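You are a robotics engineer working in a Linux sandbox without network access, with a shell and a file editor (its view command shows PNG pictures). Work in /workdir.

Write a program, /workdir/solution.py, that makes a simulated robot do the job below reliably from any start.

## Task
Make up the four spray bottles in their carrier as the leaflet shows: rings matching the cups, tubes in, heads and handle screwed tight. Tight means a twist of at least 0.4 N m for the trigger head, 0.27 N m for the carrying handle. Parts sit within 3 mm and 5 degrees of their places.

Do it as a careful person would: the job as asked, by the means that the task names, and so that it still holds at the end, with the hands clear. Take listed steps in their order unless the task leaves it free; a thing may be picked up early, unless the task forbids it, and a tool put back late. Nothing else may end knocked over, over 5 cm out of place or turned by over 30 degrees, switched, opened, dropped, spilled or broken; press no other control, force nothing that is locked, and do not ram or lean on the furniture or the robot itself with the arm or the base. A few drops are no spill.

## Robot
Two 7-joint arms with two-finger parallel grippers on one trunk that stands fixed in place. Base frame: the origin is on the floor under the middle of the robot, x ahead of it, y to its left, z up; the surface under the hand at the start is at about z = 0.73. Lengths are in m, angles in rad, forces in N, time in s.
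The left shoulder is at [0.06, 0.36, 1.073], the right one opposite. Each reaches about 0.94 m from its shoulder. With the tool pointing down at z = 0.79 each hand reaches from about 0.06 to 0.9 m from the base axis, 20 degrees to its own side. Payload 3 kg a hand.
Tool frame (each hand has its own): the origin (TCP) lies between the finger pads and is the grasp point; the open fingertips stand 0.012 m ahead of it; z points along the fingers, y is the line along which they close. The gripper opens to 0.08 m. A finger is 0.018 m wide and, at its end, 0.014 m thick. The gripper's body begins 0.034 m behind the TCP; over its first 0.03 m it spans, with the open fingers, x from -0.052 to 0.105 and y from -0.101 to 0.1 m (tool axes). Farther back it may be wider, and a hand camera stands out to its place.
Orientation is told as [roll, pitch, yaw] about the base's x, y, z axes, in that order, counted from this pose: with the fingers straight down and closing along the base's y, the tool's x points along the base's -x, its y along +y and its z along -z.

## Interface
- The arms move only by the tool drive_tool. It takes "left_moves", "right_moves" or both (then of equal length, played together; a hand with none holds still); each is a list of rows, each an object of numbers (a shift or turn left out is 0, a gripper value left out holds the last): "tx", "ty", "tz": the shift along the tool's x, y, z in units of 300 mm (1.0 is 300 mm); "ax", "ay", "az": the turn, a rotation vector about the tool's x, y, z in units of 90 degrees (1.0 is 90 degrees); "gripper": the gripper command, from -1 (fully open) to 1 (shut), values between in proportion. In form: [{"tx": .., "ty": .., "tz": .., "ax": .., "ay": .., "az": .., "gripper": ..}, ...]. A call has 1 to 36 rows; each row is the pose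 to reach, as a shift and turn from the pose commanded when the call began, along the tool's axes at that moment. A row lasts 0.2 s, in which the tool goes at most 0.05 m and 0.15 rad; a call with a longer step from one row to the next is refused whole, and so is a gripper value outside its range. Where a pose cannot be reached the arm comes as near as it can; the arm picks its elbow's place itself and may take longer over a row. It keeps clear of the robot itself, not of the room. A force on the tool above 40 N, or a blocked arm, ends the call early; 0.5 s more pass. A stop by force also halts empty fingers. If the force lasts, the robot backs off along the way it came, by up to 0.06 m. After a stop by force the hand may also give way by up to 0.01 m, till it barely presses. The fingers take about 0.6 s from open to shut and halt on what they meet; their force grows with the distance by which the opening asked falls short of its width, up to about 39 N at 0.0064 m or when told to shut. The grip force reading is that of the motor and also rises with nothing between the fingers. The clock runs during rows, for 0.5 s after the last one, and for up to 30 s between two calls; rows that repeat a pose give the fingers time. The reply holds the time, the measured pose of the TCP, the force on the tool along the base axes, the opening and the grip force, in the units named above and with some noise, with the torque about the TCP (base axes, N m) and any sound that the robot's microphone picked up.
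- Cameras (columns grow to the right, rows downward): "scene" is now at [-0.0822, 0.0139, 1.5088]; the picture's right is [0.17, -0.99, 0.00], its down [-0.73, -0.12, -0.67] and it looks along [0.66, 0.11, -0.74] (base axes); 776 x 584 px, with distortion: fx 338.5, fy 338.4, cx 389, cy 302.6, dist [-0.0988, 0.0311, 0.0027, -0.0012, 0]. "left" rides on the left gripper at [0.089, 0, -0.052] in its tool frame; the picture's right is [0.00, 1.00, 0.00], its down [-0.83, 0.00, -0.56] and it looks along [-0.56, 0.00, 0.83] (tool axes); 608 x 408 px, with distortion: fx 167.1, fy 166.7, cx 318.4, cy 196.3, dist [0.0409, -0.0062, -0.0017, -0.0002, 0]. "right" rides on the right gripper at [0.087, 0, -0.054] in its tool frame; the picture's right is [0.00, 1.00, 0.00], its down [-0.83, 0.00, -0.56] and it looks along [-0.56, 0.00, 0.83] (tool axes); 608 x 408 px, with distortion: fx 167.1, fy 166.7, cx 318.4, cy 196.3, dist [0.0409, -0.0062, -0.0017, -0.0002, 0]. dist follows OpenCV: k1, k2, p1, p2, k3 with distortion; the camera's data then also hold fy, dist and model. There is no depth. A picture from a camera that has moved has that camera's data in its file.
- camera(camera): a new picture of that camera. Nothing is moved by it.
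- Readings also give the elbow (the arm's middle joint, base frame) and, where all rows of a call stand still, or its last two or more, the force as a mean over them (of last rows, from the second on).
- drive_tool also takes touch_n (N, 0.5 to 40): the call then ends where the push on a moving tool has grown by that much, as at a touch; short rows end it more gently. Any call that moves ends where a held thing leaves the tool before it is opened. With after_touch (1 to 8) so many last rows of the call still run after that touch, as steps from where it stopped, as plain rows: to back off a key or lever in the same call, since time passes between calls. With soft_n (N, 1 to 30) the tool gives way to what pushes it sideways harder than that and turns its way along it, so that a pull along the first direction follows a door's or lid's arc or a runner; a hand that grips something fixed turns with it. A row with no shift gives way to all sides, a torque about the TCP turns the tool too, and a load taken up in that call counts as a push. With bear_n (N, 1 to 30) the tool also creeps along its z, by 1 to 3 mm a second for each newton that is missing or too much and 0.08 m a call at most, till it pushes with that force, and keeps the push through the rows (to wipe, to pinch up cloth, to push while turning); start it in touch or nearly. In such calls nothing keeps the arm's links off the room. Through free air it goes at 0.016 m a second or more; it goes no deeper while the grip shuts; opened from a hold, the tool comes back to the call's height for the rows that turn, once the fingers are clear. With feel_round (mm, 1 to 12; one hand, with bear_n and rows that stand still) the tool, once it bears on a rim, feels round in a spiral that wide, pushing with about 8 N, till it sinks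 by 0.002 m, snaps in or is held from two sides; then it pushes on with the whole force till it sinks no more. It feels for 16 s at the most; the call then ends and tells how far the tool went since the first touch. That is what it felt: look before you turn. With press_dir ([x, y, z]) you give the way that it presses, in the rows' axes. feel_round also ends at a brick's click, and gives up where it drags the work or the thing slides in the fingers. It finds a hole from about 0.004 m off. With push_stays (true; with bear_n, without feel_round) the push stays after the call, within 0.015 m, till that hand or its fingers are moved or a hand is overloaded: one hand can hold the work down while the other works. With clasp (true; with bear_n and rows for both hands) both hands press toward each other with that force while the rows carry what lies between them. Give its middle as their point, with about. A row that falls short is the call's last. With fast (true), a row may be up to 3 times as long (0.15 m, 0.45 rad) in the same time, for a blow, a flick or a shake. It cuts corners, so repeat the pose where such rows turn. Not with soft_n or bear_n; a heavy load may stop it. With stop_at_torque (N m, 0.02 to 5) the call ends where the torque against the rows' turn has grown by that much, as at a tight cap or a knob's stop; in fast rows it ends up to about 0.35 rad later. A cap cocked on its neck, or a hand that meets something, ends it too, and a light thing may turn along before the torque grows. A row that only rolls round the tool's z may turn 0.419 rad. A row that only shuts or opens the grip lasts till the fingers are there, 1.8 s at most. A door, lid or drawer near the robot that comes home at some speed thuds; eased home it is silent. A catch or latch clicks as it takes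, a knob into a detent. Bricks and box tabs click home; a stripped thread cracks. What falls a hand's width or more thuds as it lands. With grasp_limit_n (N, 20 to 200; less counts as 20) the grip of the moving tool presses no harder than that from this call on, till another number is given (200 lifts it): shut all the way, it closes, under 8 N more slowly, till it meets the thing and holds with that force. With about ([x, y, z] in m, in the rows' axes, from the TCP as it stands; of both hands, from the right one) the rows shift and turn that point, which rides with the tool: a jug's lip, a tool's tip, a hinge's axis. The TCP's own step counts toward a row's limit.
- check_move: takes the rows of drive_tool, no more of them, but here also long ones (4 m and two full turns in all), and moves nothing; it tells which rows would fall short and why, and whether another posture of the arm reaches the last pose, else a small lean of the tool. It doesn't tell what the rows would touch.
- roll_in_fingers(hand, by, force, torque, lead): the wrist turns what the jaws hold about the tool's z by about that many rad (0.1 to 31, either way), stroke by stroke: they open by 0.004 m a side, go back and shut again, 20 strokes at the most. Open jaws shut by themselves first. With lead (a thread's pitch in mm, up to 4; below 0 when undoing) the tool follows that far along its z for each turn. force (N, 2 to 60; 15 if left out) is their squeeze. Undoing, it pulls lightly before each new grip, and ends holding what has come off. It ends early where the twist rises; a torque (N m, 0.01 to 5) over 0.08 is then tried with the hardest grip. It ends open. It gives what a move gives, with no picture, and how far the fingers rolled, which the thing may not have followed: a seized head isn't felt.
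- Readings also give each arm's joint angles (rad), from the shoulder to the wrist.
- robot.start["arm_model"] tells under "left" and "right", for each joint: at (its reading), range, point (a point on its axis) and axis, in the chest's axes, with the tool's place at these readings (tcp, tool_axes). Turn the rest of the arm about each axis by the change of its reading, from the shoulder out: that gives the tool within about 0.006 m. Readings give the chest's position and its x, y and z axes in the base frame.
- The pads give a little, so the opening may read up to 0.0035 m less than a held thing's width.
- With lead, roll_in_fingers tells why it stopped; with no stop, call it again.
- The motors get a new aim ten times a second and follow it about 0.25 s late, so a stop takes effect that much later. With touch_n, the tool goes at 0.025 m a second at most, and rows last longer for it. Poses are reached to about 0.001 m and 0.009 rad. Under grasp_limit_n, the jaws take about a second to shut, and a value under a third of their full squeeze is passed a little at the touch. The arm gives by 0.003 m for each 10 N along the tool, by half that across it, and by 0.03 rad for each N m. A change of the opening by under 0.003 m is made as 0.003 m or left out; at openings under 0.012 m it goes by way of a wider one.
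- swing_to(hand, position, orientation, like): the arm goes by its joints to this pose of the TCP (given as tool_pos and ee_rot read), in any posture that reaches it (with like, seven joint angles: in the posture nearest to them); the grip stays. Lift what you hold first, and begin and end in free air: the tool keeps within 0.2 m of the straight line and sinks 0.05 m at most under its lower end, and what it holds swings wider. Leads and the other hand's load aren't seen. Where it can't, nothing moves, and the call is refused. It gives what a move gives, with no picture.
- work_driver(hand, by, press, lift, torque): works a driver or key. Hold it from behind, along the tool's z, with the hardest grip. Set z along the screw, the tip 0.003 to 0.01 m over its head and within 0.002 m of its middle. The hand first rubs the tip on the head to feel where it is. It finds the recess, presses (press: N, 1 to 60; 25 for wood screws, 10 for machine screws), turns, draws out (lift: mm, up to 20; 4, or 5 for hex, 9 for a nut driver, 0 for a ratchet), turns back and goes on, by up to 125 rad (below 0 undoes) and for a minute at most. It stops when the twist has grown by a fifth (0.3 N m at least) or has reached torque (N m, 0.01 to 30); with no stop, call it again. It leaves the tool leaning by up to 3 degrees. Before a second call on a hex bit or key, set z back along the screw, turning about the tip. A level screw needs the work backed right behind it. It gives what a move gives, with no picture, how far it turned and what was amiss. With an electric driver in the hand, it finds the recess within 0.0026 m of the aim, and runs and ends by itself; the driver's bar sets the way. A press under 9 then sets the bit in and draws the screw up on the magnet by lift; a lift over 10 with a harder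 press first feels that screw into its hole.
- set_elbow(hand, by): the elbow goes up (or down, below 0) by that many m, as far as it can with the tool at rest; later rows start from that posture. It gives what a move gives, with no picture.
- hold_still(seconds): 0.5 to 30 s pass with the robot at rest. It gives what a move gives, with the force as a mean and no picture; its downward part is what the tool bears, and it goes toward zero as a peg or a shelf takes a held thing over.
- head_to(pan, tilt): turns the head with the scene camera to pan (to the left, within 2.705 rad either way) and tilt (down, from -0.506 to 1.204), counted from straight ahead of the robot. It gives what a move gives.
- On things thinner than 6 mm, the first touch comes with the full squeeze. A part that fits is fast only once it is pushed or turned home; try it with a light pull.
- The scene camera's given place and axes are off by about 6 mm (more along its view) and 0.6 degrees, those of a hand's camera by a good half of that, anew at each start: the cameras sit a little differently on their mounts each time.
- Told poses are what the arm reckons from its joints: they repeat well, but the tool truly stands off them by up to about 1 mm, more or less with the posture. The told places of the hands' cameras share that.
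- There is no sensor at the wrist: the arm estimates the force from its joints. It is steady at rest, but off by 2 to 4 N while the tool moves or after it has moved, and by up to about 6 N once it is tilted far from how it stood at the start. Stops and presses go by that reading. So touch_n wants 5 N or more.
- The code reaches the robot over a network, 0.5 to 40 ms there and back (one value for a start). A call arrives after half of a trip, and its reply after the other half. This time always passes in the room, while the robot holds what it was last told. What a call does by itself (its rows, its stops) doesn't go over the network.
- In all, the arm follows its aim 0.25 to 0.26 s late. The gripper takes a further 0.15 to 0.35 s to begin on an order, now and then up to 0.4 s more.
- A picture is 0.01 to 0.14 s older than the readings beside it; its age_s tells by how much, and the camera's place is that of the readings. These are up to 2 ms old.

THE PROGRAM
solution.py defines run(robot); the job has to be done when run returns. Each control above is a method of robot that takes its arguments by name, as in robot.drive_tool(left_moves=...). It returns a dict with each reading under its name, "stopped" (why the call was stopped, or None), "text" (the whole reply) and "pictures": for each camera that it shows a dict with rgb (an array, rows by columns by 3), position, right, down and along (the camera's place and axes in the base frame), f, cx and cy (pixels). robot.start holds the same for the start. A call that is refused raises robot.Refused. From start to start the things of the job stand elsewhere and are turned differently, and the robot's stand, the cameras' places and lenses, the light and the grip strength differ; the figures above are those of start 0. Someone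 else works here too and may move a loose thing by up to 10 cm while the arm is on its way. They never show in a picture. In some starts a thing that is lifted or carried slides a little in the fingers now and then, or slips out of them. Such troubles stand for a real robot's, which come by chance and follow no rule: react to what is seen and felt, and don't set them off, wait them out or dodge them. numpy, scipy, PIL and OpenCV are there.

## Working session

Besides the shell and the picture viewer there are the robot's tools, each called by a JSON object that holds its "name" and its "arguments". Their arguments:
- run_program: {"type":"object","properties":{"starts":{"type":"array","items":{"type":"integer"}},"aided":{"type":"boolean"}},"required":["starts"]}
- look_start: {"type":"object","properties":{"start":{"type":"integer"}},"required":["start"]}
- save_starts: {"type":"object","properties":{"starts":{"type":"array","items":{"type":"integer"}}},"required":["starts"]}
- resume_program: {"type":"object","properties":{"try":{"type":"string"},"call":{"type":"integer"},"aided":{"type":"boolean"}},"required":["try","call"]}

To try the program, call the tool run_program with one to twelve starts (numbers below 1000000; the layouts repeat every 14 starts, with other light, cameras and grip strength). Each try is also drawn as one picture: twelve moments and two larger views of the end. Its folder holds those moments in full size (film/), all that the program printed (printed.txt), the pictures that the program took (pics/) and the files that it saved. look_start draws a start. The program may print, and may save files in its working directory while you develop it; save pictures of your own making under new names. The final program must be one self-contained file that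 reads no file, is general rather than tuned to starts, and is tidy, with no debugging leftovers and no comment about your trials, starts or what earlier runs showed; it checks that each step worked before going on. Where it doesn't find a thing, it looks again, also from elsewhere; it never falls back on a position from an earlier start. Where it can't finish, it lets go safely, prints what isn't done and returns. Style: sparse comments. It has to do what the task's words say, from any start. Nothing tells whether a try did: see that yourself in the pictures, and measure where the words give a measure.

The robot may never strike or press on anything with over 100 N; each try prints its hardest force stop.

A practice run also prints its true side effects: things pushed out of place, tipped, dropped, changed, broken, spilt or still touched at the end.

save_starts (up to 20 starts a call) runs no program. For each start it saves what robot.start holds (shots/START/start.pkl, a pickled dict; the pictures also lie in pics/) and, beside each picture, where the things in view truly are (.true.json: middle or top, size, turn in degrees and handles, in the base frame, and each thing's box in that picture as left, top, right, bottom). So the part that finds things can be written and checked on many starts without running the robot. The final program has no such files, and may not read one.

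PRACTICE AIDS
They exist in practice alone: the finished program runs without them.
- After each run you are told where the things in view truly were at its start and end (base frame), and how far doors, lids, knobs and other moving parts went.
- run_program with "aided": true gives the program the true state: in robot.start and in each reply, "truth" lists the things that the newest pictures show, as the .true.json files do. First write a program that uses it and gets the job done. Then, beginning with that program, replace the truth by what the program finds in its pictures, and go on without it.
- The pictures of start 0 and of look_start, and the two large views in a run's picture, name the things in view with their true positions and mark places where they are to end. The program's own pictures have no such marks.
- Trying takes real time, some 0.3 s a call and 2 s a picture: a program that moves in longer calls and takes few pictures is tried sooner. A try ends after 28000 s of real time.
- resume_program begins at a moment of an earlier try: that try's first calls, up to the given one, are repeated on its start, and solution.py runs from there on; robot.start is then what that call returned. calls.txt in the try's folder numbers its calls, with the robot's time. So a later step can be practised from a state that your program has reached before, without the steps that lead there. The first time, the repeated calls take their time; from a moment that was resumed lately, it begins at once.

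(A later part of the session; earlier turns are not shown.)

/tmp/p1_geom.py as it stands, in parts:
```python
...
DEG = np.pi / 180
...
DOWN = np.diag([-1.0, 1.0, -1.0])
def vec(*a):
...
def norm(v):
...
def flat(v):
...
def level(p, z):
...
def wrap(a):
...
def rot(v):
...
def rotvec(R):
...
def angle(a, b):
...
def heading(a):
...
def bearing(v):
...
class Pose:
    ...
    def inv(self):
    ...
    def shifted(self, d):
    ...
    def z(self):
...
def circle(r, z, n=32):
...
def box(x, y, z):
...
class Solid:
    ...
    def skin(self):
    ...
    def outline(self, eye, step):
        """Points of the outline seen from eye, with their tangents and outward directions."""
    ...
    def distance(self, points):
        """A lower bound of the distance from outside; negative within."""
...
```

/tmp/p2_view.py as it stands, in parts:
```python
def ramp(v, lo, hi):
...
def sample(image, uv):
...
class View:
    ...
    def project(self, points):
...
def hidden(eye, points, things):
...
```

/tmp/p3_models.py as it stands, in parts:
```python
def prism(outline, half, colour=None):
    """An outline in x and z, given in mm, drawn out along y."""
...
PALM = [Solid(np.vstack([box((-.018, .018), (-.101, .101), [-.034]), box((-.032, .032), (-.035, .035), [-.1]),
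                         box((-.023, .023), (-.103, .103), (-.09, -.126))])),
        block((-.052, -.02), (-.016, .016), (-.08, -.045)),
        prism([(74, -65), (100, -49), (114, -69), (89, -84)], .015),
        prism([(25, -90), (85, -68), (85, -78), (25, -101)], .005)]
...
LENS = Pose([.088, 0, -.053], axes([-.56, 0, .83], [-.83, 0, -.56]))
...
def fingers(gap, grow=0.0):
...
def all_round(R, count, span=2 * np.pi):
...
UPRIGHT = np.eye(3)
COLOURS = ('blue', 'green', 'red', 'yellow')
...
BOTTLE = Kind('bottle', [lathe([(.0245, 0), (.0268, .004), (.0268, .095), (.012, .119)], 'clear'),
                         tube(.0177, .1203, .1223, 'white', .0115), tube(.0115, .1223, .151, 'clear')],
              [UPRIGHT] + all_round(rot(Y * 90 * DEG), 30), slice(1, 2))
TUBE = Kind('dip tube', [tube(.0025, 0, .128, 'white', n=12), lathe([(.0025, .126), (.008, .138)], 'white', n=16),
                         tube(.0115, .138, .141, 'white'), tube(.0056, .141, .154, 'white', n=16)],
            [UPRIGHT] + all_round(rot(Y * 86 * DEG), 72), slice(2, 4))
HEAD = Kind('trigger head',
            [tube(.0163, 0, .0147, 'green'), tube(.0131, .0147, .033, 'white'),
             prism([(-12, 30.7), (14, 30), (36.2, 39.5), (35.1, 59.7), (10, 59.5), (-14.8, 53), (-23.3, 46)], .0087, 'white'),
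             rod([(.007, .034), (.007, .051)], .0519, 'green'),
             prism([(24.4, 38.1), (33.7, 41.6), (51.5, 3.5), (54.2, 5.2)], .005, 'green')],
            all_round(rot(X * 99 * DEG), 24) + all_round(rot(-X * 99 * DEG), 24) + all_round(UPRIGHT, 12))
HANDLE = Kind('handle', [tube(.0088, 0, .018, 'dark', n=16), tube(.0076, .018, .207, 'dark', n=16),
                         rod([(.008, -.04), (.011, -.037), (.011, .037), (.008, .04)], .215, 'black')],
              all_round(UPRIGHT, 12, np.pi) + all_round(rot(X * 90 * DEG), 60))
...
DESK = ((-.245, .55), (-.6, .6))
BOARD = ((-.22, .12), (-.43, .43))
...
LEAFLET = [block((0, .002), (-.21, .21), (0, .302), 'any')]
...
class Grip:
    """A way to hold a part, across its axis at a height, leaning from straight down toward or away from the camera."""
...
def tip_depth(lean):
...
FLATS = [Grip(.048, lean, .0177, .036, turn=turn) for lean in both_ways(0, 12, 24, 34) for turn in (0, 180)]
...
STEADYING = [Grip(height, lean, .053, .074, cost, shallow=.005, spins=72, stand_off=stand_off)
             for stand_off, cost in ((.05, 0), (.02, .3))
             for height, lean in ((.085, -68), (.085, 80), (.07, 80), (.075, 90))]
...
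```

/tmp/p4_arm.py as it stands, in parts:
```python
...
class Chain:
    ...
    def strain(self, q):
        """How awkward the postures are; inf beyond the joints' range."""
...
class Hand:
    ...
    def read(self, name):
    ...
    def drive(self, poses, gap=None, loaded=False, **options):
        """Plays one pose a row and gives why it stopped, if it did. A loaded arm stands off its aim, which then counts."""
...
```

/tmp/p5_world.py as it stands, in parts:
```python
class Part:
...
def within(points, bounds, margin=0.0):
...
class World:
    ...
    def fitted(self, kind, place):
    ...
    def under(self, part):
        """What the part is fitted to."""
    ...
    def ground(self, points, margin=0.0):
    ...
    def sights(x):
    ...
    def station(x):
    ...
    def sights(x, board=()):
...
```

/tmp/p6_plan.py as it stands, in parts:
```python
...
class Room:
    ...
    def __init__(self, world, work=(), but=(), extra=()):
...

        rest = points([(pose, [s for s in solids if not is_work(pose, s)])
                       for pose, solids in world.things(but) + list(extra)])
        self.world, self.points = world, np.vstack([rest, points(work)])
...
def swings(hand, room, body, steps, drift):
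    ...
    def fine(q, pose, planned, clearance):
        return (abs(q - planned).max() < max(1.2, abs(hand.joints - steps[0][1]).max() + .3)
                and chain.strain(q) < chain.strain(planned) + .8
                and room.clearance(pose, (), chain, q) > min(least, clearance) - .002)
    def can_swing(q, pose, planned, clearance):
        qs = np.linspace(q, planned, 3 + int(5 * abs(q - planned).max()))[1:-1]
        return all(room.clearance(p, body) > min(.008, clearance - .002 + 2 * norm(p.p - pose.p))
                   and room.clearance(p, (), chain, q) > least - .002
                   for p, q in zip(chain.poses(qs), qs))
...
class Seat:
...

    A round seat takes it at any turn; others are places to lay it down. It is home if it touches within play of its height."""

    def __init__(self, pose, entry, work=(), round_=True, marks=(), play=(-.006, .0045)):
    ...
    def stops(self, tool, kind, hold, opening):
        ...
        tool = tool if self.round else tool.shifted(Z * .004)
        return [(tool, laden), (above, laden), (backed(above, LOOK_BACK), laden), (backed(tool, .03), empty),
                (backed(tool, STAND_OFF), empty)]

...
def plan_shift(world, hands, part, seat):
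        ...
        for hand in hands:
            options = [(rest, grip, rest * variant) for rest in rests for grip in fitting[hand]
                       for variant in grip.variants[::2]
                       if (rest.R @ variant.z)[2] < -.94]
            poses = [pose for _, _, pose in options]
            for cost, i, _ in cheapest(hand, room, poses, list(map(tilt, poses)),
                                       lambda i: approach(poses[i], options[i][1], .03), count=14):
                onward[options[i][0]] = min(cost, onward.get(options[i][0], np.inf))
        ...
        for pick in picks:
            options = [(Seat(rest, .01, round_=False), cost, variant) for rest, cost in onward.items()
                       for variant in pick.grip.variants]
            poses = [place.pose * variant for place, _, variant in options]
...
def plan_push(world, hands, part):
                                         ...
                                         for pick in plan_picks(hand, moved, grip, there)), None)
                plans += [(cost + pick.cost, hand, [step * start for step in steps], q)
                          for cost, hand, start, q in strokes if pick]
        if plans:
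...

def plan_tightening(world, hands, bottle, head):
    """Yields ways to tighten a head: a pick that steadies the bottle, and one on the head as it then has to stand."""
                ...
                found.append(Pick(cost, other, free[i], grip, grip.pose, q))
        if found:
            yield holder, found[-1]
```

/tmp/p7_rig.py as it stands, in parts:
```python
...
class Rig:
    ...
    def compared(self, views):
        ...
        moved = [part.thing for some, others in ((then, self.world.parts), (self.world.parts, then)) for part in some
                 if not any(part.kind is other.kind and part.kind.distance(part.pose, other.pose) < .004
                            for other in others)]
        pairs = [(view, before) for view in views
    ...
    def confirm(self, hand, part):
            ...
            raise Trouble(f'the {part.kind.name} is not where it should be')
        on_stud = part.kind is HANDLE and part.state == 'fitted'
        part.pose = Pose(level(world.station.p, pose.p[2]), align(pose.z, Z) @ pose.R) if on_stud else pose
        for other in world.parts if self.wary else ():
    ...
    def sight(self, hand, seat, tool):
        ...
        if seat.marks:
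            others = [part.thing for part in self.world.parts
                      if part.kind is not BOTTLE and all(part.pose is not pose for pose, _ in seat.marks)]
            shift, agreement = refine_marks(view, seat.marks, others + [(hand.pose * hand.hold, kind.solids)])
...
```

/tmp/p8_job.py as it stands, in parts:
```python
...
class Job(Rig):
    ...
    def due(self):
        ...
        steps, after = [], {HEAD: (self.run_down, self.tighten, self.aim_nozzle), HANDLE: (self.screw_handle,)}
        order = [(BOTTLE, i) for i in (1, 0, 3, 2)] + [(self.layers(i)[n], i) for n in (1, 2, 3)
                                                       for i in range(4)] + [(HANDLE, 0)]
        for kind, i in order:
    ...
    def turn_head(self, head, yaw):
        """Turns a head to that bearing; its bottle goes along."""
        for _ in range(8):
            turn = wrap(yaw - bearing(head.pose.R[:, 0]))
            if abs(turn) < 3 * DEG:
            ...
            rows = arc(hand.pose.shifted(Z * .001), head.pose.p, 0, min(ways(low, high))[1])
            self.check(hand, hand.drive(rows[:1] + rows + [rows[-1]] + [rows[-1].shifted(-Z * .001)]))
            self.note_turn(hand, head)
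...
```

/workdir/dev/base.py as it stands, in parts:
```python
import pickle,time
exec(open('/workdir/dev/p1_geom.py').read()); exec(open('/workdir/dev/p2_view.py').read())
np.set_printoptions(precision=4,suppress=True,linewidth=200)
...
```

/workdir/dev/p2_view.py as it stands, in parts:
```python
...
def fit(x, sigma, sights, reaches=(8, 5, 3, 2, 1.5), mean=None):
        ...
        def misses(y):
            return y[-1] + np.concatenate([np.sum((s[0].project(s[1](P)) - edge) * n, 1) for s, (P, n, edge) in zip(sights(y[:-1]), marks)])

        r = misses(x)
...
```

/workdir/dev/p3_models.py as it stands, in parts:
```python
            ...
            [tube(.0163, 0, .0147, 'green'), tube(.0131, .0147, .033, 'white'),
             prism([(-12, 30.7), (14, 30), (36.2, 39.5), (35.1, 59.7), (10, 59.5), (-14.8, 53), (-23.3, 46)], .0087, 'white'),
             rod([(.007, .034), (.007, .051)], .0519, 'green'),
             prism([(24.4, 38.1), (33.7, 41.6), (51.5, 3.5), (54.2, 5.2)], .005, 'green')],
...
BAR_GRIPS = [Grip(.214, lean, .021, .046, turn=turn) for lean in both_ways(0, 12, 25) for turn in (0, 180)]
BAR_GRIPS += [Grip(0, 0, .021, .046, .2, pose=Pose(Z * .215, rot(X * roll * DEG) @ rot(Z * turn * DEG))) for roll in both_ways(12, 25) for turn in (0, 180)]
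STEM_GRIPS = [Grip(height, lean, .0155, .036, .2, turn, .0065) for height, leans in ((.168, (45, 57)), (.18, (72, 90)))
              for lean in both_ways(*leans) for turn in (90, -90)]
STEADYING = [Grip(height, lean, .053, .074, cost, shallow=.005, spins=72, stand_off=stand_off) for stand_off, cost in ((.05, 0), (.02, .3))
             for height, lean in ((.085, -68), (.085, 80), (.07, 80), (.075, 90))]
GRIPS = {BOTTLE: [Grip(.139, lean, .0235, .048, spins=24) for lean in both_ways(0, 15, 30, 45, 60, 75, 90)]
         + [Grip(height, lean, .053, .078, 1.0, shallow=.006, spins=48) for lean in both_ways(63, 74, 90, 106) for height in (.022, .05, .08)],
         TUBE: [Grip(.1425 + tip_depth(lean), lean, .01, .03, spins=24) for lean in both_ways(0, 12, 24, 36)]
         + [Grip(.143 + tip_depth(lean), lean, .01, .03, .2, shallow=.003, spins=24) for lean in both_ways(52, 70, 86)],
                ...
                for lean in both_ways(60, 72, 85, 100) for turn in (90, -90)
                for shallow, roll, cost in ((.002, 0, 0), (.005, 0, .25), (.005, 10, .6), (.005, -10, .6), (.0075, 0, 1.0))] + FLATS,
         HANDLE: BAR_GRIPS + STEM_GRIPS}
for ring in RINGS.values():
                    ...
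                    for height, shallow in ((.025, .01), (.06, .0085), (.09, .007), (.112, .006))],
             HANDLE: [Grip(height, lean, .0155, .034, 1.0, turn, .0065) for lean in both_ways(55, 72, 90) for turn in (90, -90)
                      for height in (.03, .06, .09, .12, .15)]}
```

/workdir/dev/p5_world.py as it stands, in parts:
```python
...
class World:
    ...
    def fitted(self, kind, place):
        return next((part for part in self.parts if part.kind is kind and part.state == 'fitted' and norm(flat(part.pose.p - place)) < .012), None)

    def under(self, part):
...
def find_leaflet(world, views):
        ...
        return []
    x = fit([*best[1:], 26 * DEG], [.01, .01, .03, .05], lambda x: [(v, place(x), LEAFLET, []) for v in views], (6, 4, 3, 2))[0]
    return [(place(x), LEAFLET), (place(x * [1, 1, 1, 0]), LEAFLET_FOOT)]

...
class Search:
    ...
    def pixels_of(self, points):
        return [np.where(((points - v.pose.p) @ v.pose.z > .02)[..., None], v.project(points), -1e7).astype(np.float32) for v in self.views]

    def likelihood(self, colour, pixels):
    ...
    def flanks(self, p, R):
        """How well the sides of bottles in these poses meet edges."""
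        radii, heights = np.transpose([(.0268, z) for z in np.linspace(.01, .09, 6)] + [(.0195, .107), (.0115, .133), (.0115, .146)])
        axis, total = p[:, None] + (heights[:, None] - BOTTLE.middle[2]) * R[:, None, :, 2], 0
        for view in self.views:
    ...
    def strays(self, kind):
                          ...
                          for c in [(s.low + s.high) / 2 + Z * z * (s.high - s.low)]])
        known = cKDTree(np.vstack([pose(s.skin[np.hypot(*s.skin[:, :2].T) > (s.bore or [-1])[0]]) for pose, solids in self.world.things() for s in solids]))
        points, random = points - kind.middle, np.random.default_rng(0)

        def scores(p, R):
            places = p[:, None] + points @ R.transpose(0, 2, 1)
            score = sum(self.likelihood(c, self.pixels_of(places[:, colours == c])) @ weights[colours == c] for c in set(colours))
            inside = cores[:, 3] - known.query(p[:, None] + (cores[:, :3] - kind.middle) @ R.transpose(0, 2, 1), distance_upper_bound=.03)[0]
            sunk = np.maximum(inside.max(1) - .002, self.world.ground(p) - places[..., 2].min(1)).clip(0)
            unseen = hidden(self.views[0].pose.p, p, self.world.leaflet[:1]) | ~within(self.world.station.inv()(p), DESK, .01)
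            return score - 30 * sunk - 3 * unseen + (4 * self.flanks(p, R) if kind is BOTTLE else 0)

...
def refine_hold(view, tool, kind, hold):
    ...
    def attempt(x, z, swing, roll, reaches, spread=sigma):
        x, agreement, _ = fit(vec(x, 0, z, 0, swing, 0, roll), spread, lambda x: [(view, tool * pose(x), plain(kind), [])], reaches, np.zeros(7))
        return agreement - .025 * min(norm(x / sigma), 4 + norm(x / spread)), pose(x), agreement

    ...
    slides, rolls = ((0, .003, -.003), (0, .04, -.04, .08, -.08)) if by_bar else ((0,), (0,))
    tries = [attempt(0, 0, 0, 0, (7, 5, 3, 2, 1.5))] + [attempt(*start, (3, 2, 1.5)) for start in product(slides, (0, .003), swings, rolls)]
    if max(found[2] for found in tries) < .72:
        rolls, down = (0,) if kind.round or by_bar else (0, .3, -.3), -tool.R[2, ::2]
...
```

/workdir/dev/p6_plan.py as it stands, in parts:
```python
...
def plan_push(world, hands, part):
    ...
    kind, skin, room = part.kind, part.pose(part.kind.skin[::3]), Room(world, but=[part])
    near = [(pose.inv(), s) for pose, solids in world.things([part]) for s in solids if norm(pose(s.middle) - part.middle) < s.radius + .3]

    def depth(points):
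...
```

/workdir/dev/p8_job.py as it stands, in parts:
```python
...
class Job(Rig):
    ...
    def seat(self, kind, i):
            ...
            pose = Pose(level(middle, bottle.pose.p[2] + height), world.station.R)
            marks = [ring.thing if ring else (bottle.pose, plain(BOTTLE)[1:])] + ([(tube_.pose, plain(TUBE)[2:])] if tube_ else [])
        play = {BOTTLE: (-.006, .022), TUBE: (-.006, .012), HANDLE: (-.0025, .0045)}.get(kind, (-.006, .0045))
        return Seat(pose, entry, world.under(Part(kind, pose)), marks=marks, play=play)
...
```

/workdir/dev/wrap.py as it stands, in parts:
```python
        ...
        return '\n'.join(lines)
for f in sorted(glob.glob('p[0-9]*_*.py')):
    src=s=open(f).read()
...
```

```bash
cd /workdir/dev; cat > e3.py <<'E'
import glob
R={}
def r(key,new,n=1): R[key]=(new,n)
r('p2:81','''small = np.minimum(ratio, 1.05) * self.telling['clear']
small = cv2.medianBlur(cv2.resize(small, None, fx=0.25, fy=0.25, interpolation=cv2.INTER_AREA), 3)
bare = cv2.morphologyEx(small, cv2.MORPH_CLOSE, cv2.getStructuringElement(cv2.MORPH_ELLIPSE, (15, 15)))''',2)
r('p2:97','''warped = cv2.remap(before.rgb, uv, None, cv2.INTER_CUBIC).clip(0)
new, old = (np.log(cv2.GaussianBlur(rgb, (0, 0), 0.7) + 12) for rgb in (self.rgb, warped))''')
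r('p2:99','''weights = [xx - yy, yy - xx, 4 * xy] / (xx + yy + 2 * busy + .0005)
self.edges = np.float32(np.dstack([*weights, free]) * free[..., None])
change = np.linalg.norm(new - old - np.median(new - old), axis=2)
self.maps['new'] = np.float32(ramp(change / (1 + 3 * np.sqrt(busy)), 0.08, 0.2))''',2)
r('p2:204','''return y[-1] + np.concatenate([np.sum((s[0].project(s[1](P)) - edge) * n, 1)
                               for s, (P, n, edge) in zip(sights(y[:-1]), marks)])''')
r('p3:53','''"""A sort of part, with its origin at its foot and z along its axis.

turns are the ways in which it can rest; top picks the solids that show once it is fitted."""''')
r('p3:62','''turn = angle(a.z, b.z) if self.round else norm(rotvec(a.R @ b.R.T))
return max(norm(a(self.middle) - b(self.middle)), .05 * turn)''')
r('p3:80','''prism([(-12, 30.7), (14, 30), (36.2, 39.5), (35.1, 59.7), (10, 59.5), (-14.8, 53), (-23.3, 46)],
      .0087, 'white'),''')
r('p3:125','''BAR_GRIPS += [Grip(0, 0, .021, .046, .2, pose=Pose(Z * .215, rot(X * roll * DEG) @ rot(Z * turn * DEG)))
              for roll in both_ways(12, 25) for turn in (0, 180)]''')
r('p3:128','''STEADYING = [Grip(height, lean, .053, .074, cost, shallow=.005, spins=72, stand_off=stand_off)
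             for stand_off, cost in ((.05, 0), (.02, .3))''')
r('p3:131','''+ [Grip(height, lean, .053, .078, 1.0, shallow=.006, spins=48)
   for lean in both_ways(63, 74, 90, 106) for height in (.022, .05, .08)],''')
r('p3:136','''for shallow, roll, cost in ((.002, 0, 0), (.005, 0, .25), (.005, 10, .6), (.005, -10, .6),
                            (.0075, 0, 1.0))] + FLATS,''')
r('p3:156','''HANDLE: [Grip(height, lean, .0155, .034, 1.0, turn, .0065) for lean in both_ways(55, 72, 90)
         for turn in (90, -90) for height in (.03, .06, .09, .12, .15)]}''',2)
r('p5:45','''return next((part for part in self.parts
             if part.kind is kind and part.state == 'fitted' and norm(flat(part.pose.p - place)) < .012), None)''')
r('p5:72','''view.telling = dict.fromkeys(('free', *COLOURS), free)
view.telling.update(dict.fromkeys(('clear', 'white', 'dark', 'black'), on_desk & free))''')
r('p5:140','''sheet = place([0, 0, yaw, 26 * DEG])
inside, outside = (sample(light, views[0].project(places @ world.station.R.T + sheet(frame(inset))))
                   for inset in (.004, -.008))''',2)
r('p5:146','''x = fit([*best[1:], 26 * DEG], [.01, .01, .03, .05],
        lambda x: [(view, place(x), LEAFLET, []) for view in views], (6, 4, 3, 2))[0]''')
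r('p5:158','''spokes = inner - s.middle
inner = s.middle + spokes * np.maximum(.6, 1 - .005 / np.linalg.norm(spokes, axis=1))[:, None]''')
r('p5:175','''lo = corners.min(0) - self.PAD * self.STEP
counts = 3 * ((np.ptp(corners, axis=0) / self.STEP + 2 * self.PAD) // 3 + 1)''')
r('p5:200','''pale = ('clear',) if colour in ('white', 'dark') else ()
alike = {'clear': masks, 'new': ()}.get(colour, (colour, 'any', *pale))''')
r('p5:207','''return [np.where(((points - v.pose.p) @ v.pose.z > .02)[..., None], v.project(points), -1e7).astype(np.float32)
        for v in self.views]''')
r('p5:217','''pixels = (cv2.resize(uv, self.cells.shape[1::-1]) for uv in self.pixels[height])
self.layers[colour, height] = self.likelihood(colour, pixels)''')
r('p5:243','''radii, heights = np.transpose([(.0268, z) for z in np.linspace(.01, .09, 6)]
                              + [(.0195, .107), (.0115, .133), (.0115, .146)])''')
r('p5:261','''known = cKDTree(np.vstack([pose(s.skin[np.hypot(*s.skin[:, :2].T) > (s.bore or [-1])[0]])
                           for pose, solids in self.world.things() for s in solids]))''')
r('p5:266','''score = sum(self.likelihood(c, self.pixels_of(places[:, colours == c])) @ weights[colours == c]
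            for c in set(colours))
hearts = p[:, None] + (cores[:, :3] - kind.middle) @ R.transpose(0, 2, 1)
inside = cores[:, 3] - known.query(hearts, distance_upper_bound=.03)[0]''',2)
r('p5:269','''unseen = hidden(self.views[0].pose.p, p, self.world.leaflet[:1])
unseen |= ~within(self.world.station.inv()(p), DESK, .01)''')
r('p5:276','''anchors = random.choice(points[colours == lead], len(k))
p = self.cells[i, j] + heights[k, None] * Z - np.einsum('nij,nj->ni', R, anchors)''')
r('p5:324','''"""From 0 to 1, how white the top of a fitted tube looks; an empty neck has the same outline."""
points = tube_.pose(np.r_[circle(.002, .154, 6), circle(.0085, .141, 12)])
things = world.things() + [(tube_.pose, TUBE.solids[3:])]''',2)
r('p5:353','''in_sight = len(points) > 50 and norm(part.middle - view.pose.p) < .35
return in_sight and verify(world, part, [view], .002, .02, (4, 2))[1] < .27''')
r('p5:382','''x, agreement, _ = fit(vec(x, 0, z, 0, swing, 0, roll), spread,
                      lambda x: [(view, tool * pose(x), plain(kind), [])], reaches, np.zeros(7))''')
r('p5:387','''tries = [attempt(0, 0, 0, 0, (7, 5, 3, 2, 1.5))]
tries += [attempt(*start, (3, 2, 1.5)) for start in product(slides, (0, .003), swings, rolls)]''')
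r('p6:21','''rest = points([(pose, [s for s in solids if not is_work(pose, s)])
               for pose, solids in world.things(but) + list(extra)])''')
r('p6:39','''height = (corners[:, 2] - self.world.ground(corners, .003)).min()
least = min(least, height - (.001 if touches else margin) * care)''')
r('p6:42','''near = tree.query_ball_point(frame(solid.middle), solid.radius + reach, return_sorted=False)
points = frame.inv()(points[near])''')
r('p6:192','''"""The steps at which the arm has to swing back to its planned posture, from which its elbow drifts.

None if it can't keep clear."""''')
r('p6:197','''return (abs(q - planned).max() < max(1.2, abs(hand.joints - steps[0][1]).max() + .3)
        and chain.strain(q) < chain.strain(planned) + .8''')
r('p6:202','''return all(room.clearance(p, body) > min(.008, clearance - .002 + 2 * norm(p.p - pose.p))
           and room.clearance(p, (), chain, q) > least - .002''')
r('p6:231','''A round seat takes it at any turn; others are places to lay it down.
The part is home if it touches within play of the seat's height."""''')
r('p6:240','''return [(tool, laden), (above, laden), (backed(above, LOOK_BACK), laden),
        (backed(tool, .03), empty), (backed(tool, STAND_OFF), empty)]''')
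r('p6:258','''poses = pose, backed(pose, grip.stand_off / 2), backed(pose, grip.stand_off), pose.shifted(Z * lift)
return [(p, body) for p in poses]''')
r('p6:270','''yaws = np.arange(0, 360 if seat.round else 1, 15) * DEG
poses = [(seat.pose * hold.inv()).turned(Z * yaw, seat.pose.p) for yaw in yaws]''')
r('p6:274','''foot = seat.pose(circle(.012, 0, 8))
costs = [cost + hidden(pose(LENS.p), foot, around).mean() for cost, pose in zip(costs, poses)]''')
r('p6:321','''options = [(rest, grip, rest * variant) for rest in rests for grip in fitting[hand]
           for variant in grip.variants[::2] if (rest.R @ variant.z)[2] < -.94]''',2)
r('p6:324','''for cost, i, _ in cheapest(hand, room, poses, list(map(tilt, poses)),
                           lambda i: approach(poses[i], options[i][1], .03), count=14):''')
r('p6:328','''options = [(Seat(rest, .01, round_=False), cost, variant)
           for rest, cost in onward.items() for variant in pick.grip.variants]''')
r('p6:348','''"""Where shut fingertips can be set down behind the point and follow the steps, as (cost, hand, pose, posture)."""''')
r('p6:357','''poses = [step * starts[i] for step in steps] + [backed(starts[i], s) for s in (.025, .05)]
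return [(pose, pieces(0.0)) for pose in poses]''')
r('p6:359','''starts = [behind(Pose(level(point, floor + tip_depth(lean)), rot(Z * yaw) @ rot(Y * lean * DEG) @ DOWN))
          for yaw in bearing(way) + np.arange(0, 360, 45) * DEG for lean in both_ways(0, 20, 40)]
return [(cost, hand, starts[i], q) for hand in hands
        for cost, i, q in cheapest(hand, room, starts, list(map(tilt, starts)), stops)]''',3)
r('p6:367','''near = [(pose.inv(), s) for pose, solids in world.things([part]) for s in solids
        if norm(pose(s.middle) - part.middle) < s.radius + .3]''')
r('p6:376','''on_desk = within(world.station.inv()(steps[-1](skin)), DESK, -.02).all()
if on_desk and depth(np.vstack([step(skin) for step in steps])) < depth(skin) + .009:''')
r('p6:380','''plans += [(cost + pick.cost, hand, [step * start for step in steps], q)
          for cost, hand, start, q in strokes if pick]''')
r('p6:408','''body = pieces(grip.opening, part.kind, grip.pose.inv())
found.append((pick, sweep(hand, around, pick.tool, pick.q, body, part.pose.p)))''')
r('p7:100','''options = list(product((0, 30, -30, 60, -60), (10, -5, -20), (0, .08, .16)))
poses = [eye_at(point + Z * height - heading((yaw + turn) * DEG) * (back + nearer), yaw + turn, pitch)
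         for turn, pitch, nearer in options]''',2)
r('p7:160','''tries = [verify(self.world, Part(kind, pose * Pose(R=R), state), views, .003) for R in turns]
found, agreement = max(tries, key=lambda found: found[1])''')
r('p7:171','''if not any(part.kind is other.kind and part.kind.distance(part.pose, other.pose) < .004
           for other in others)]''')
r('p7:172','''pairs = [(view, before) for view, before in product(views, earlier)
         if norm(view.pose(.1 * Z) - before.pose(.1 * Z)) < .01]''')
r('p7:263','''"""Looks at a part and corrects its pose; at a first try, also sees that its neighbours are still there."""''')
r('p7:267','''fitted = part.state == 'fitted'
if agreement < (.25 if fitted else .34) or fitted and norm(pose.p - part.pose.p) > .007:''')
r('p7:340','''others = [part.thing for part in self.world.parts
          if part.kind is not BOTTLE and all(part.pose is not pose for pose, _ in seat.marks)]''')
r('p7:374','''beyond = tool.shifted(Z * (seat.play[0] - .004))
rows = creep(start, entered, .002) + creep(entered, nearly, .005) + creep(nearly, beyond, .0015)''')
r('p8:28','''marks = [ring.thing if ring else (bottle.pose, plain(BOTTLE)[1:])]
marks += [(tube_.pose, plain(TUBE)[2:])] if tube_ else []''')
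r('p8:40','''order = [(BOTTLE, i) for i in (1, 0, 3, 2)]
order += [(self.layers(i)[n], i) for n in (1, 2, 3) for i in range(4)] + [(HANDLE, 0)]''')
r('p8:66','''untouched = isinstance(trouble, Misjudged) and not any(hand.taken for hand in self.hands)
unsure = not untouched or failures[name] % 3 == 0''')
r('p8:152','''at, turned, sunk = low, turned + high - low, sunk + max(0, gain)
sinking = gain > HEAD_PITCH * (high - low) / (6 * np.pi)''')
r('p8:178','''plans = plan_tightening(self.world, self.hands, self.world.fitted(BOTTLE, head.pose.p), head)
holder, twister = next(plans, (None, None))''')
r('p8:238','''"""Turns clockwise, at most to the angle end; where the twist rises, by small steps, reading it at rest."""''')
for f in sorted(glob.glob('p[0-9]*_*.py')):
    L=open(f).read().split('\n')
    for k in sorted((k for k in R if k[:2]==f[:2]),key=lambda k:-int(k[3:])):
        i=int(k[3:])-1; new,n=R[k]; ind=' '*(len(L[i])-len(L[i].lstrip()))
        L[i:i+n]=[ind+x if x else x for x in new.split('\n')]
    open(f,'w').write('\n'.join(L))
from ed import *
sub('p7_rig.py',"        on_stud = part.kind is HANDLE and part.state == 'fitted'\n","        on_stud = fitted and part.kind is HANDLE\n")
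between('p8_job.py',"        for _ in range(8):\n            turn = wrap(yaw","            self.check(hand, hand.drive(rows[:1]",'''        def nearest(low, high):
            """What would be left to turn, and the turn between low and high that leaves least."""
            turn = wrap(yaw - bearing(head.pose.R[:, 0]))
            ways = turn, turn - np.sign(turn) * 2 * np.pi
            return min((abs(way - np.clip(way, low, high)), np.clip(way, low, high)) for way in ways)

        for _ in range(8):
            if nearest(0, 0)[0] < 3 * DEG:
                return
            hand, low, high = self.grip_to_turn(head, FLATS, lambda low, high: -4 * nearest(low, high)[0])
            rows = arc(hand.pose.shifted(Z * .001), head.pose.p, 0, nearest(low, high)[1])
''')
between('p6_plan.py',"def plan_tightening(","        if found:\n            yield holder",'''def plan_twist(hand, room, stands):
    """The best pick for twisting a head, from among the ways it may stand; or None."""
    best = None
    for grip in sorted(FLATS, key=lambda g: abs(g.lean)):
        poses, laden = [stand.pose * grip.pose for stand in stands], pieces(grip.opening, HEAD, grip.pose.inv())

        def stops(i):
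            turned = [(poses[i].turned(-Z * turn, stands[i].pose.p), laden) for turn in (TWIST + 5 * DEG, 0)]
            return turned + approach(poses[i], grip, 0)

        costs = [.5 * tilt(grip.pose)] * len(poses)
        for cost, i, q in cheapest(hand, room, poses, costs, stops, best.cost if best else np.inf):
            best = Pick(cost, hand, stands[i], grip, grip.pose, q)
    return best


def plan_tightening(world, hands, bottle, head):
    """A pick that steadies the bottle and one on its head as that then has to stand, or None."""
    bottle.pose = Pose(level(head.pose.p, bottle.pose.p[2]), world.station.R)
    room, side = Room(world, [bottle.thing], but=[head]), np.sign(world.station.inv()(head.pose.p)[1])
    holders = [pick for hand in hands for grip in STEADYING for pick in plan_picks(hand, bottle, grip, room, lift=0)]
    stands = [Part(HEAD, Pose(head.pose.p, R)) for R in all_round(UPRIGHT, 36)]
    skins = np.array([stand.pose(HEAD.skin[::4]) for stand in stands])
    for holder in sorted(holders, key=lambda pick: pick.cost - .4 * pick.hand.sign * (side - pick.tool.z[1])):
        other, = (hand for hand in hands if hand is not holder.hand)
        back = backed(holder.tool, holder.grip.stand_off)
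        way_in = [holder.tool] + [back.shifted(Z * up) for up in np.arange(0, .13, .02)]
        gaps = np.min([solid.distance(pose.inv()(skins.reshape(-1, 3))).reshape(len(stands), -1).min(1)
                       for pose in way_in for solid in PALM + fingers(holder.grip.opening)], 0)
        free = [stand for i, stand in enumerate(stands) if gaps[np.arange(i - 3, i + 1)].min() > .005]
        beside = Room(world, world.under(head), [head], arm_things(holder.hand, holder.tool, holder.q, .053))
        twister = plan_twist(other, beside, free)
''')
sub('p6_plan.py',"        if found:\n            yield holder, found[-1]","        if twister:\n            return holder, twister")
sub('p8_job.py',"""        plans = plan_tightening(self.world, self.hands, self.world.fitted(BOTTLE, head.pose.p), head)
        holder, twister = next(plans, (None, None))
        if not holder:
            raise Trouble('the hands can not both get at the bottle')
""","""        plan = plan_tightening(self.world, self.hands, self.world.fitted(BOTTLE, head.pose.p), head)
        if not plan:
            raise Trouble('the hands can not both get at the bottle')
        holder, twister = plan
""")
s=open('p1_geom.py').read()
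open('p1_geom.py','w').write('''"""Makes up four spray bottles in their carrier: bottles, neck rings, dip tubes, trigger heads, handle.

The parts are found by fitting their outlines to the cameras' pictures, and every move is planned round what was
found. Each step is checked by sight or touch; after any trouble the desk is looked over anew.
"""
'''+s)
E
python3 e3.py; grep -n '.\{126,\}' p[0-9]*_*.py | grep -v ' log('; cat > final.py <<'E'
import glob,re,ast,builtins
src=''.join(open(f).read() for f in sorted(glob.glob('/workdir/dev/p[0-9]*_*.py')))
src=''.join(l for l in src.splitlines(True) if not l.lstrip().startswith('log('))
tree=ast.parse(src)
open('/workdir/dev/final_solution.py','w').write(src)
names=[n.id for n in ast.walk(tree) if isinstance(n,ast.Name) and isinstance(n.ctx,ast.Load)]
attrs=[n.attr for n in ast.walk(tree) if isinstance(n,ast.Attribute) and isinstance(n.ctx,ast.Load)]
for n in tree.body:
    d=[n.name] if isinstance(n,(ast.FunctionDef,ast.ClassDef)) else [a.asname or a.name for a in n.names] if isinstance(n,(ast.Import,ast.ImportFrom)) else [x.id for t in n.targets for x in ast.walk(t) if isinstance(x,ast.Name)] if isinstance(n,ast.Assign) else []
    for x in d:
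        if x not in names: print('unused global',x)
for n in ast.walk(tree):
    if isinstance(n,ast.ClassDef):
        for m in n.body:
            if isinstance(m,ast.FunctionDef) and m.name not in attrs and not m.name.startswith('__'): print('unused method',n.name,m.name)
    if isinstance(n,ast.Attribute) and isinstance(n.ctx,ast.Store) and n.attr not in attrs: print('unused attr',n.attr,n.lineno)
    if isinstance(n,ast.FunctionDef):
        loads={x.id for x in ast.walk(n) if isinstance(x,ast.Name) and isinstance(x.ctx,ast.Load)}
        st={x.id for x in ast.walk(n) if isinstance(x,ast.Name) and isinstance(x.ctx,ast.Store)}|{a.arg for a in n.args.args}
        for x in st-loads-{'_','self'}: print('unused local',n.name,x)
print(len(src.splitlines()),'lines', 'log' in names)
E
python3 final.py
```

```text
unused global run
2350 lines False
```

```bash
cd /workdir/dev; sed -n '80,200p' sim.py; cat z7.py | head -40; time python3 sim.py 6 2>&1 | tail -5
```

```text
        for p in w.parts:
            if p.state=='loose' and n>=14: p.pose=drop(w,p,p.middle,rng,not p.upright,.04) or p.pose
    return w
class Sim(Job):
    audit=True; tag=''; slips=0; LAST=999
    def __init__(s,n,slips=0):
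        CUR[0]=s; NOTES.clear(); super().__init__(Fake(n)); s.n=n; s.rng=np.random.default_rng(n+1000); s.slips=slips; s.lost=[]; s.total=0; s.times=[]
    def find_bearings(s):
        for hand in s.hands:
            hand.line(Pose(level(hand.pose.p, max(1.15, hand.pose.p[2])), DOWN), .01, gap=WIDEST); hand.line(hand.rest, .01); hand.swing(hand.rest_joints)
        s.world=layout(s.n); s.world.prepare=lambda v:v; s.tag='bearings'
        for hand in s.hands:
            middle=s.world.station.p; above = hand.nearer(Pose(level(middle - .05 * X, 1.1), DOWN)); s.line(hand, above, .01, 1)
            for eye, yaw in (((-.03, -.08, .26), 70), ((-.03, .08, .26), -70), ((-.08, 0, .25), 0)):
                s.line(hand, hand.nearer(eye_at(middle + eye, yaw)), .01, 1)
            s.line(hand, above, .01, 1); s.line(hand, hand.rest, .01, 1)
    def look(s,hand): return 1
    def scene(s): return 1
    def survey(s,seats=list):
        keep=list(s.world.parts)
        if not s.first: s.world.parts=[p for p in keep if p.state=='home']
        v=s.look_round(.36,0); s.first=1
        if len(v)<7: note('views',len(v))
        s.world.parts=keep+s.lost; s.lost=[]
    def confirm(s,hand,part): pass
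    def pick_up(s,pick):
        super().pick_up(pick); hand=pick.hand
        if s.rng.random()<s.slips:
            part=hand.load; part.pose=drop(s.world,part,part.middle,s.rng); part.state='loose'; s.lost.append(part); s.link.robot.gap[hand.side]=0; hand.taken,t=None,hand.taken; hand.grip(0); hand.taken=t
            note('drop',part.kind.name,s.world.station.inv()(part.middle).round(2),part.pose.z.round(1)); s.check(hand)
    def push(s,hand,poses,q):
        super().push(hand,poses,q); part=min([p for p in s.world.parts if p.state in ('loose','stray')],key=lambda p:np.linalg.norm(p.pose(p.kind.skin)-poses[0].p,axis=1).min()); part.pose=poses[-1]*poses[0].inv()*part.pose
    def sight(s,hand,seat,tool): return tool
    def insert(s,hand,seat,tool):
        s.line(hand,tool.shifted(Z*(seat.entry+.004)),.0006,.3); hand.drive(creep(hand.pose,tool,.004),touch_n=7); return True
    def turn_till_tight(s,hand,axis,end):
        end=max(end,-1425*DEG-s.total); hand.drive(arc(hand.pose,axis,0,end,.06)); s.total+=end; return s.total<-1424*DEG
    def take(s,step,kind,i):
        s.tag=f'{step.__name__} {kind.name} {i}'; log('===',s.tag); t=s.link.robot.t; s.link.robot.tw=0
        if len(s.times)>=s.LAST: raise Enough
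        try: super().take(step,kind,i)
        finally: s.times.append((s.tag,s.link.robot.t-t))
class Enough(BaseException): pass
def go(n,slips=0,last=999):
    t=time.time(); job=Sim(n,slips); job.LAST=last; dv.Job=lambda robot: job
    try: run(job.link.robot)
    except Enough: pass
    by={}
    for tag,d in job.times: k=tag.split()[0]; by[k]=by.get(k,0)+round(d)
    builtins.print(f'L{n} t{job.link.robot.t:.0f} cpu{time.time()-t:.0f} worst{job.link.robot.worst}',by); 
    for x in NOTES: x.endswith(' done') or builtins.print('     ',x[:170])
    sys.stdout.flush(); return job
if __name__=='__main__':
    import warnings; warnings.simplefilter('ignore')
    VERB[0]=int(os.environ.get('V',0))
    for n in sys.argv[1].split(','): go(int(n),float(os.environ.get('SLIP',0)),int(os.environ.get('LAST',999)))
"""single recoveries after a drop"""
from sim import *
import warnings; warnings.simplefilter('ignore')
def upto(job,kind,i):
    w=job.world
    for name,step,k,j in job.due():
        if step!=job.fit: continue
        if k is kind and j==i: break
        cand=[p for p in w.parts if p.kind is k and p.state!='fitted']; part=cand[job.rng.integers(len(cand))]
        seat=job.seat(k,j); w.parts.remove(part); part.pose,part.state=seat.pose,'fitted'; w.parts.append(part)
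        if k is HEAD: part.pose=Pose(seat.pose.p-Z*.006,rot(Z*(90 if j%2==0 else -90)*DEG)); part.done={'run_down','tighten','aim_nozzle'}
def case(seed,which):
    rng=np.random.default_rng(seed); n=[0,1,2,3,4,5,6,8,9,10,11,12,13][rng.integers(13)]; job=Sim(n); job.rng=rng; job.audit=False
    job.world=w=layout(n); w.prepare=lambda v:v
    for h in job.hands: job.link.robot.q[h.side]=h.rest_joints.copy()
    job.link.reading=job.link.robot.reading()
    i=rng.integers(4); kind={'b':BOTTLE,'r':RINGS[w.colours[i]],'t':TUBE,'h':HEAD,'g':HANDLE}[which]; i=0 if kind is HANDLE else i
    upto(job,kind,i); cand=[p for p in w.parts if p.kind is kind and p.state!='fitted']; part=cand[rng.integers(len(cand))]
    seat=job.seat(kind,i); at=part.middle+rng.random()**2*(seat.pose.p-part.middle)
    part.pose=drop(w,part,at,rng,True,.12 if kind is BOTTLE else .08); part.state='loose'
    w.parts=[p for p in w.parts if p is part or p not in cand or True]
    others=[p for p in cand if p is not part]
    if kind in (BOTTLE,HEAD,TUBE): w.parts=[p for p in w.parts if p not in others]
    return job,kind,i,part,n
if __name__=='__main__':
  VERB[0]=int(os.environ.get('V',0))
  for which in sys.argv[1]:
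    ok=0; seeds=eval(sys.argv[2]); t=time.time(); shifts=0
    for seed in seeds:
        job,kind,i,part,n=case(seed,which); where=job.world.station.inv()(part.middle).round(2)[:2],part.pose.z.round(1)[:2]; t0=job.link.robot.t
        try:
            for k in range(4):
                try: job.fit(kind,i); break
                except Trouble as e:
                    if 'no hand' in str(e) or k==3: raise
                    job.clear_hands(); shifts+=1
            for h in job.hands: job.park(h)
            ok+=1
        except Trouble as e: builtins.print('  ',which,seed,'L',n,'cup',i,*where,str(e)[:60],flush=True)
    builtins.print(which,ok,'of',len(seeds),'pushes',shifts,'%.0fs'%(time.time()-t),flush=True)
L6 t1541 cpu90 worst(np.float64(0.0073), 'right', 'screw_handle handle 0') {'fit': 556, 'run_down': 286, 'tighten': 290, 'aim_nozzle': 114, 'screw_handle': 222}
real	1m31.712s
user	1m29.824s
sys	0m0.291s
```

```bash
cd /workdir/dev; (timeout 560 python3 z7.py rb "range(200,230)" > s2.txt 2>&1 &) ; timeout 560 python3 z7.py th "range(200,220)" > s3.txt 2>&1; sleep 5; cat s2.txt s3.txt
```

```text
Traceback (most recent call last):
  File "/workdir/dev/z7.py", line 33, in <module>
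    try: job.fit(kind,i); break
         ~~~~~~~^^^^^^^^
  File "/workdir/dev/p8_job.py", line 116, in fit
    pick = self.choose_pick(parts, seat)
  File "/workdir/dev/p8_job.py", line 97, in choose_pick
    pick = pick or self.shift(group, seat) and plan_transfer(self.world, self.hands, group, seat)
                   ~~~~~~~~~~^^^^^^^^^^^^^
  File "/workdir/dev/p8_job.py", line 87, in shift
    if plan[0].part.kind is TUBE and not self.inspect(plan[0].part):
                                         ~~~~~~~~~~~~^^^^^^^^^^^^^^
  File "/workdir/dev/p7_rig.py", line 203, in inspect
    part.pose, agreement = settle(world, part, views) if views else (part.pose, 1)
                           ~~~~~~^^^^^^^^^^^^^^^^^^^^
  File "/workdir/dev/p5_world.py", line 361, in settle
    seen = sum(len(contour(view, pose, plain(part.kind), world.things([part]))[0]) for view in views)
  File "/workdir/dev/p5_world.py", line 361, in <genexpr>
    seen = sum(len(contour(view, pose, plain(part.kind), world.things([part]))[0]) for view in views)
                   ~~~~~~~^^^^^^^^^^^^^^^^^^^^^^^^^^^^^^^^^^^^^^^^^^^^^^^^^^^^
  File "/workdir/dev/p2_view.py", line 138, in contour
    eye = pose.inv()(view.pose.p)
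                     ^^^^^^^^^
AttributeError: 'int' object has no attribute 'pose'
```

```bash
cd /workdir/dev; sed -i 's/^    def confirm(s,hand,part): pass/    def confirm(s,hand,part): pass\n    def inspect(s,part): return True/' sim.py; timeout 500 python3 z7.py th "range(200,220)" > s3.txt 2>&1; cat s2.txt s3.txt
```

```text
r 30 of 30 pushes 0 53s
   b 209 L 10 cup 1 [0.27 0.22] [-0.9 -0.4] no hand can take one
b 29 of 30 pushes 0 86s
   t 202 L 2 cup 1 [ 0.03 -0.19] [-0.3 -0.9] no hand can take one
   t 204 L 10 cup 2 [ 0.06 -0.19] [-0.5 -0.9] no hand can take one
   t 207 L 1 cup 1 [ 0.05 -0.18] [0. 1.] no hand can take one
   t 210 L 3 cup 2 [ 0.14 -0.3 ] [0.3 1. ] no hand can take one
   t 214 L 0 cup 0 [ 0.15 -0.03] [ 0.1 -1. ] no hand can take one
t 15 of 20 pushes 7 325s
h 20 of 20 pushes 1 120s
```

```bash
cd /workdir/dev; cat > a5.py <<'E'
from z7 import *
def draw(job,part,extra=()):
    w=job.world; im=np.full((420,560,3),255,np.uint8); back=w.station.inv()
    px=lambda P:np.c_[140-back(P)[:,1]*700,230-back(P)[:,0]*700].round().astype(np.int32)
    cv2.polylines(im,[cv2.convexHull(px(w.station(box(*BOARD,[0]))))],True,(0,150,200)); cv2.polylines(im,[cv2.convexHull(px(w.station(box(*DESK,[0]))))],True,(0,0,0))
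    for pose,ss in w.things([part]):
        for s in ss: cv2.polylines(im,[cv2.convexHull(px(pose(s.verts)))],True,(120,120,120))
    for s in part.kind.solids: cv2.polylines(im,[cv2.convexHull(px(part.pose(s.verts)))],True,(0,0,255))
    for pose,ss in extra:
        for s in ss: cv2.polylines(im,[cv2.convexHull(px(pose(s.verts)))],True,(255,0,0))
    return im
if __name__=='__main__':
    ims=[]
    for seed in (202,204,207,210,214):
        job,kind,i,part,n=case(seed,'t'); ims.append(draw(job,part)); print(seed,job.world.station.p)
    tile(ims,3)
E
python3 a5.py
```

```text
202 [0.5896 0.054  0.741 ]
204 [ 0.6394 -0.0444  0.741 ]
207 [0.6394 0.0557 0.741 ]
210 [ 0.7407 -0.0444  0.741 ]
214 [0.6395 0.0546 0.741 ]
```

View /workdir/dev/a.png

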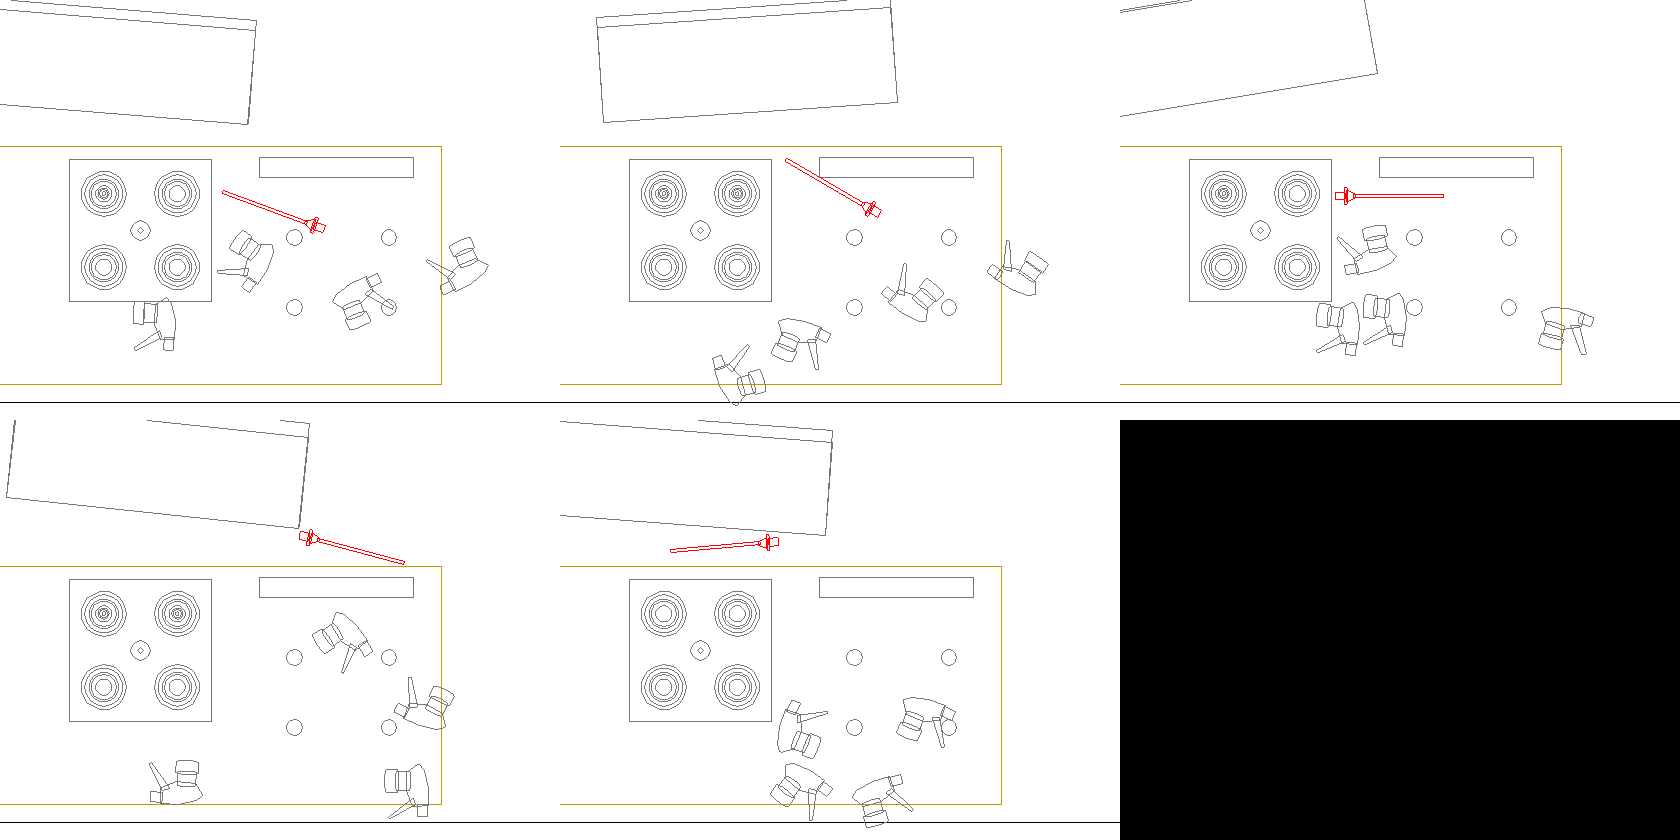

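```bash
cd /workdir/dev; cat > a6.py <<'E'
from a5 import *
for seed in (202,204,207,210,214):
    job,kind,i,part,n=case(seed,'t'); world=job.world; hands=job.hands; world.care=.4
    try: job.fit(kind,i)
    except Trouble as e: print(seed,e)
    job.clear_hands(); world.care=.4
    print(world.station.inv()(part.middle).round(3),[ (p.kind.name,p.state) for p in world.parts if p.kind is HANDLE])
    skin, room = part.pose(part.kind.skin[::3]), Room(world, but=[part])
    near = [(pose.inv(), s) for pose, solids in world.things([part]) for s in solids if norm(pose(s.middle) - part.middle) < s.radius + .3]
    depth=lambda points: max([0, (world.ground(points) - points[:, 2]).max()] + [-s.distance(back(points)).min() for back, s in near])
    for size in (.5,1,2,3):
        out=''
        for point,steps in shoves(part,size):
            if depth(np.vstack([step(skin) for step in steps])) >= depth(skin) + .009: out+='.'; continue
            out+='S' if plan_strokes(hands,room,part,point,steps) else '-'
        print('  ',size,out)
E
time python3 a6.py
```

```text
202 no hand can take one
[ 0.028 -0.19   0.008] [('handle', 'home')]
   0.5 ---SS-SSSSS----S
   1 ----.-S---------
   2 --....--------.-
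   3 --....--------.-
204 no hand can take one
[ 0.062 -0.189  0.008] [('handle', 'home')]
   0.5 ---..-S-------S-
   1 --....S-------.-
   2 --....-------..-
   3 --....-------..-
207 no hand can take one
[ 0.049 -0.184  0.008] [('handle', 'home')]
   0.5 S------------S--
   1 .-------.----S--
   2 .-.----..------.
   3 .-.----..------.
210 no hand can take one
[ 0.145 -0.302 -0.003] [('handle', 'home')]
   0.5 -......------..-
   1 -......------..-
   2 -......------...
   3 -......------...
214 no hand can take one
[ 0.149 -0.034 -0.003] [('handle', 'home')]
   0.5 --------...-.--.
   1 -------......--.
   2 -------......--.
   3 -------......--.
real	3m10.282s
user	3m8.636s
sys	0m0.150s
```

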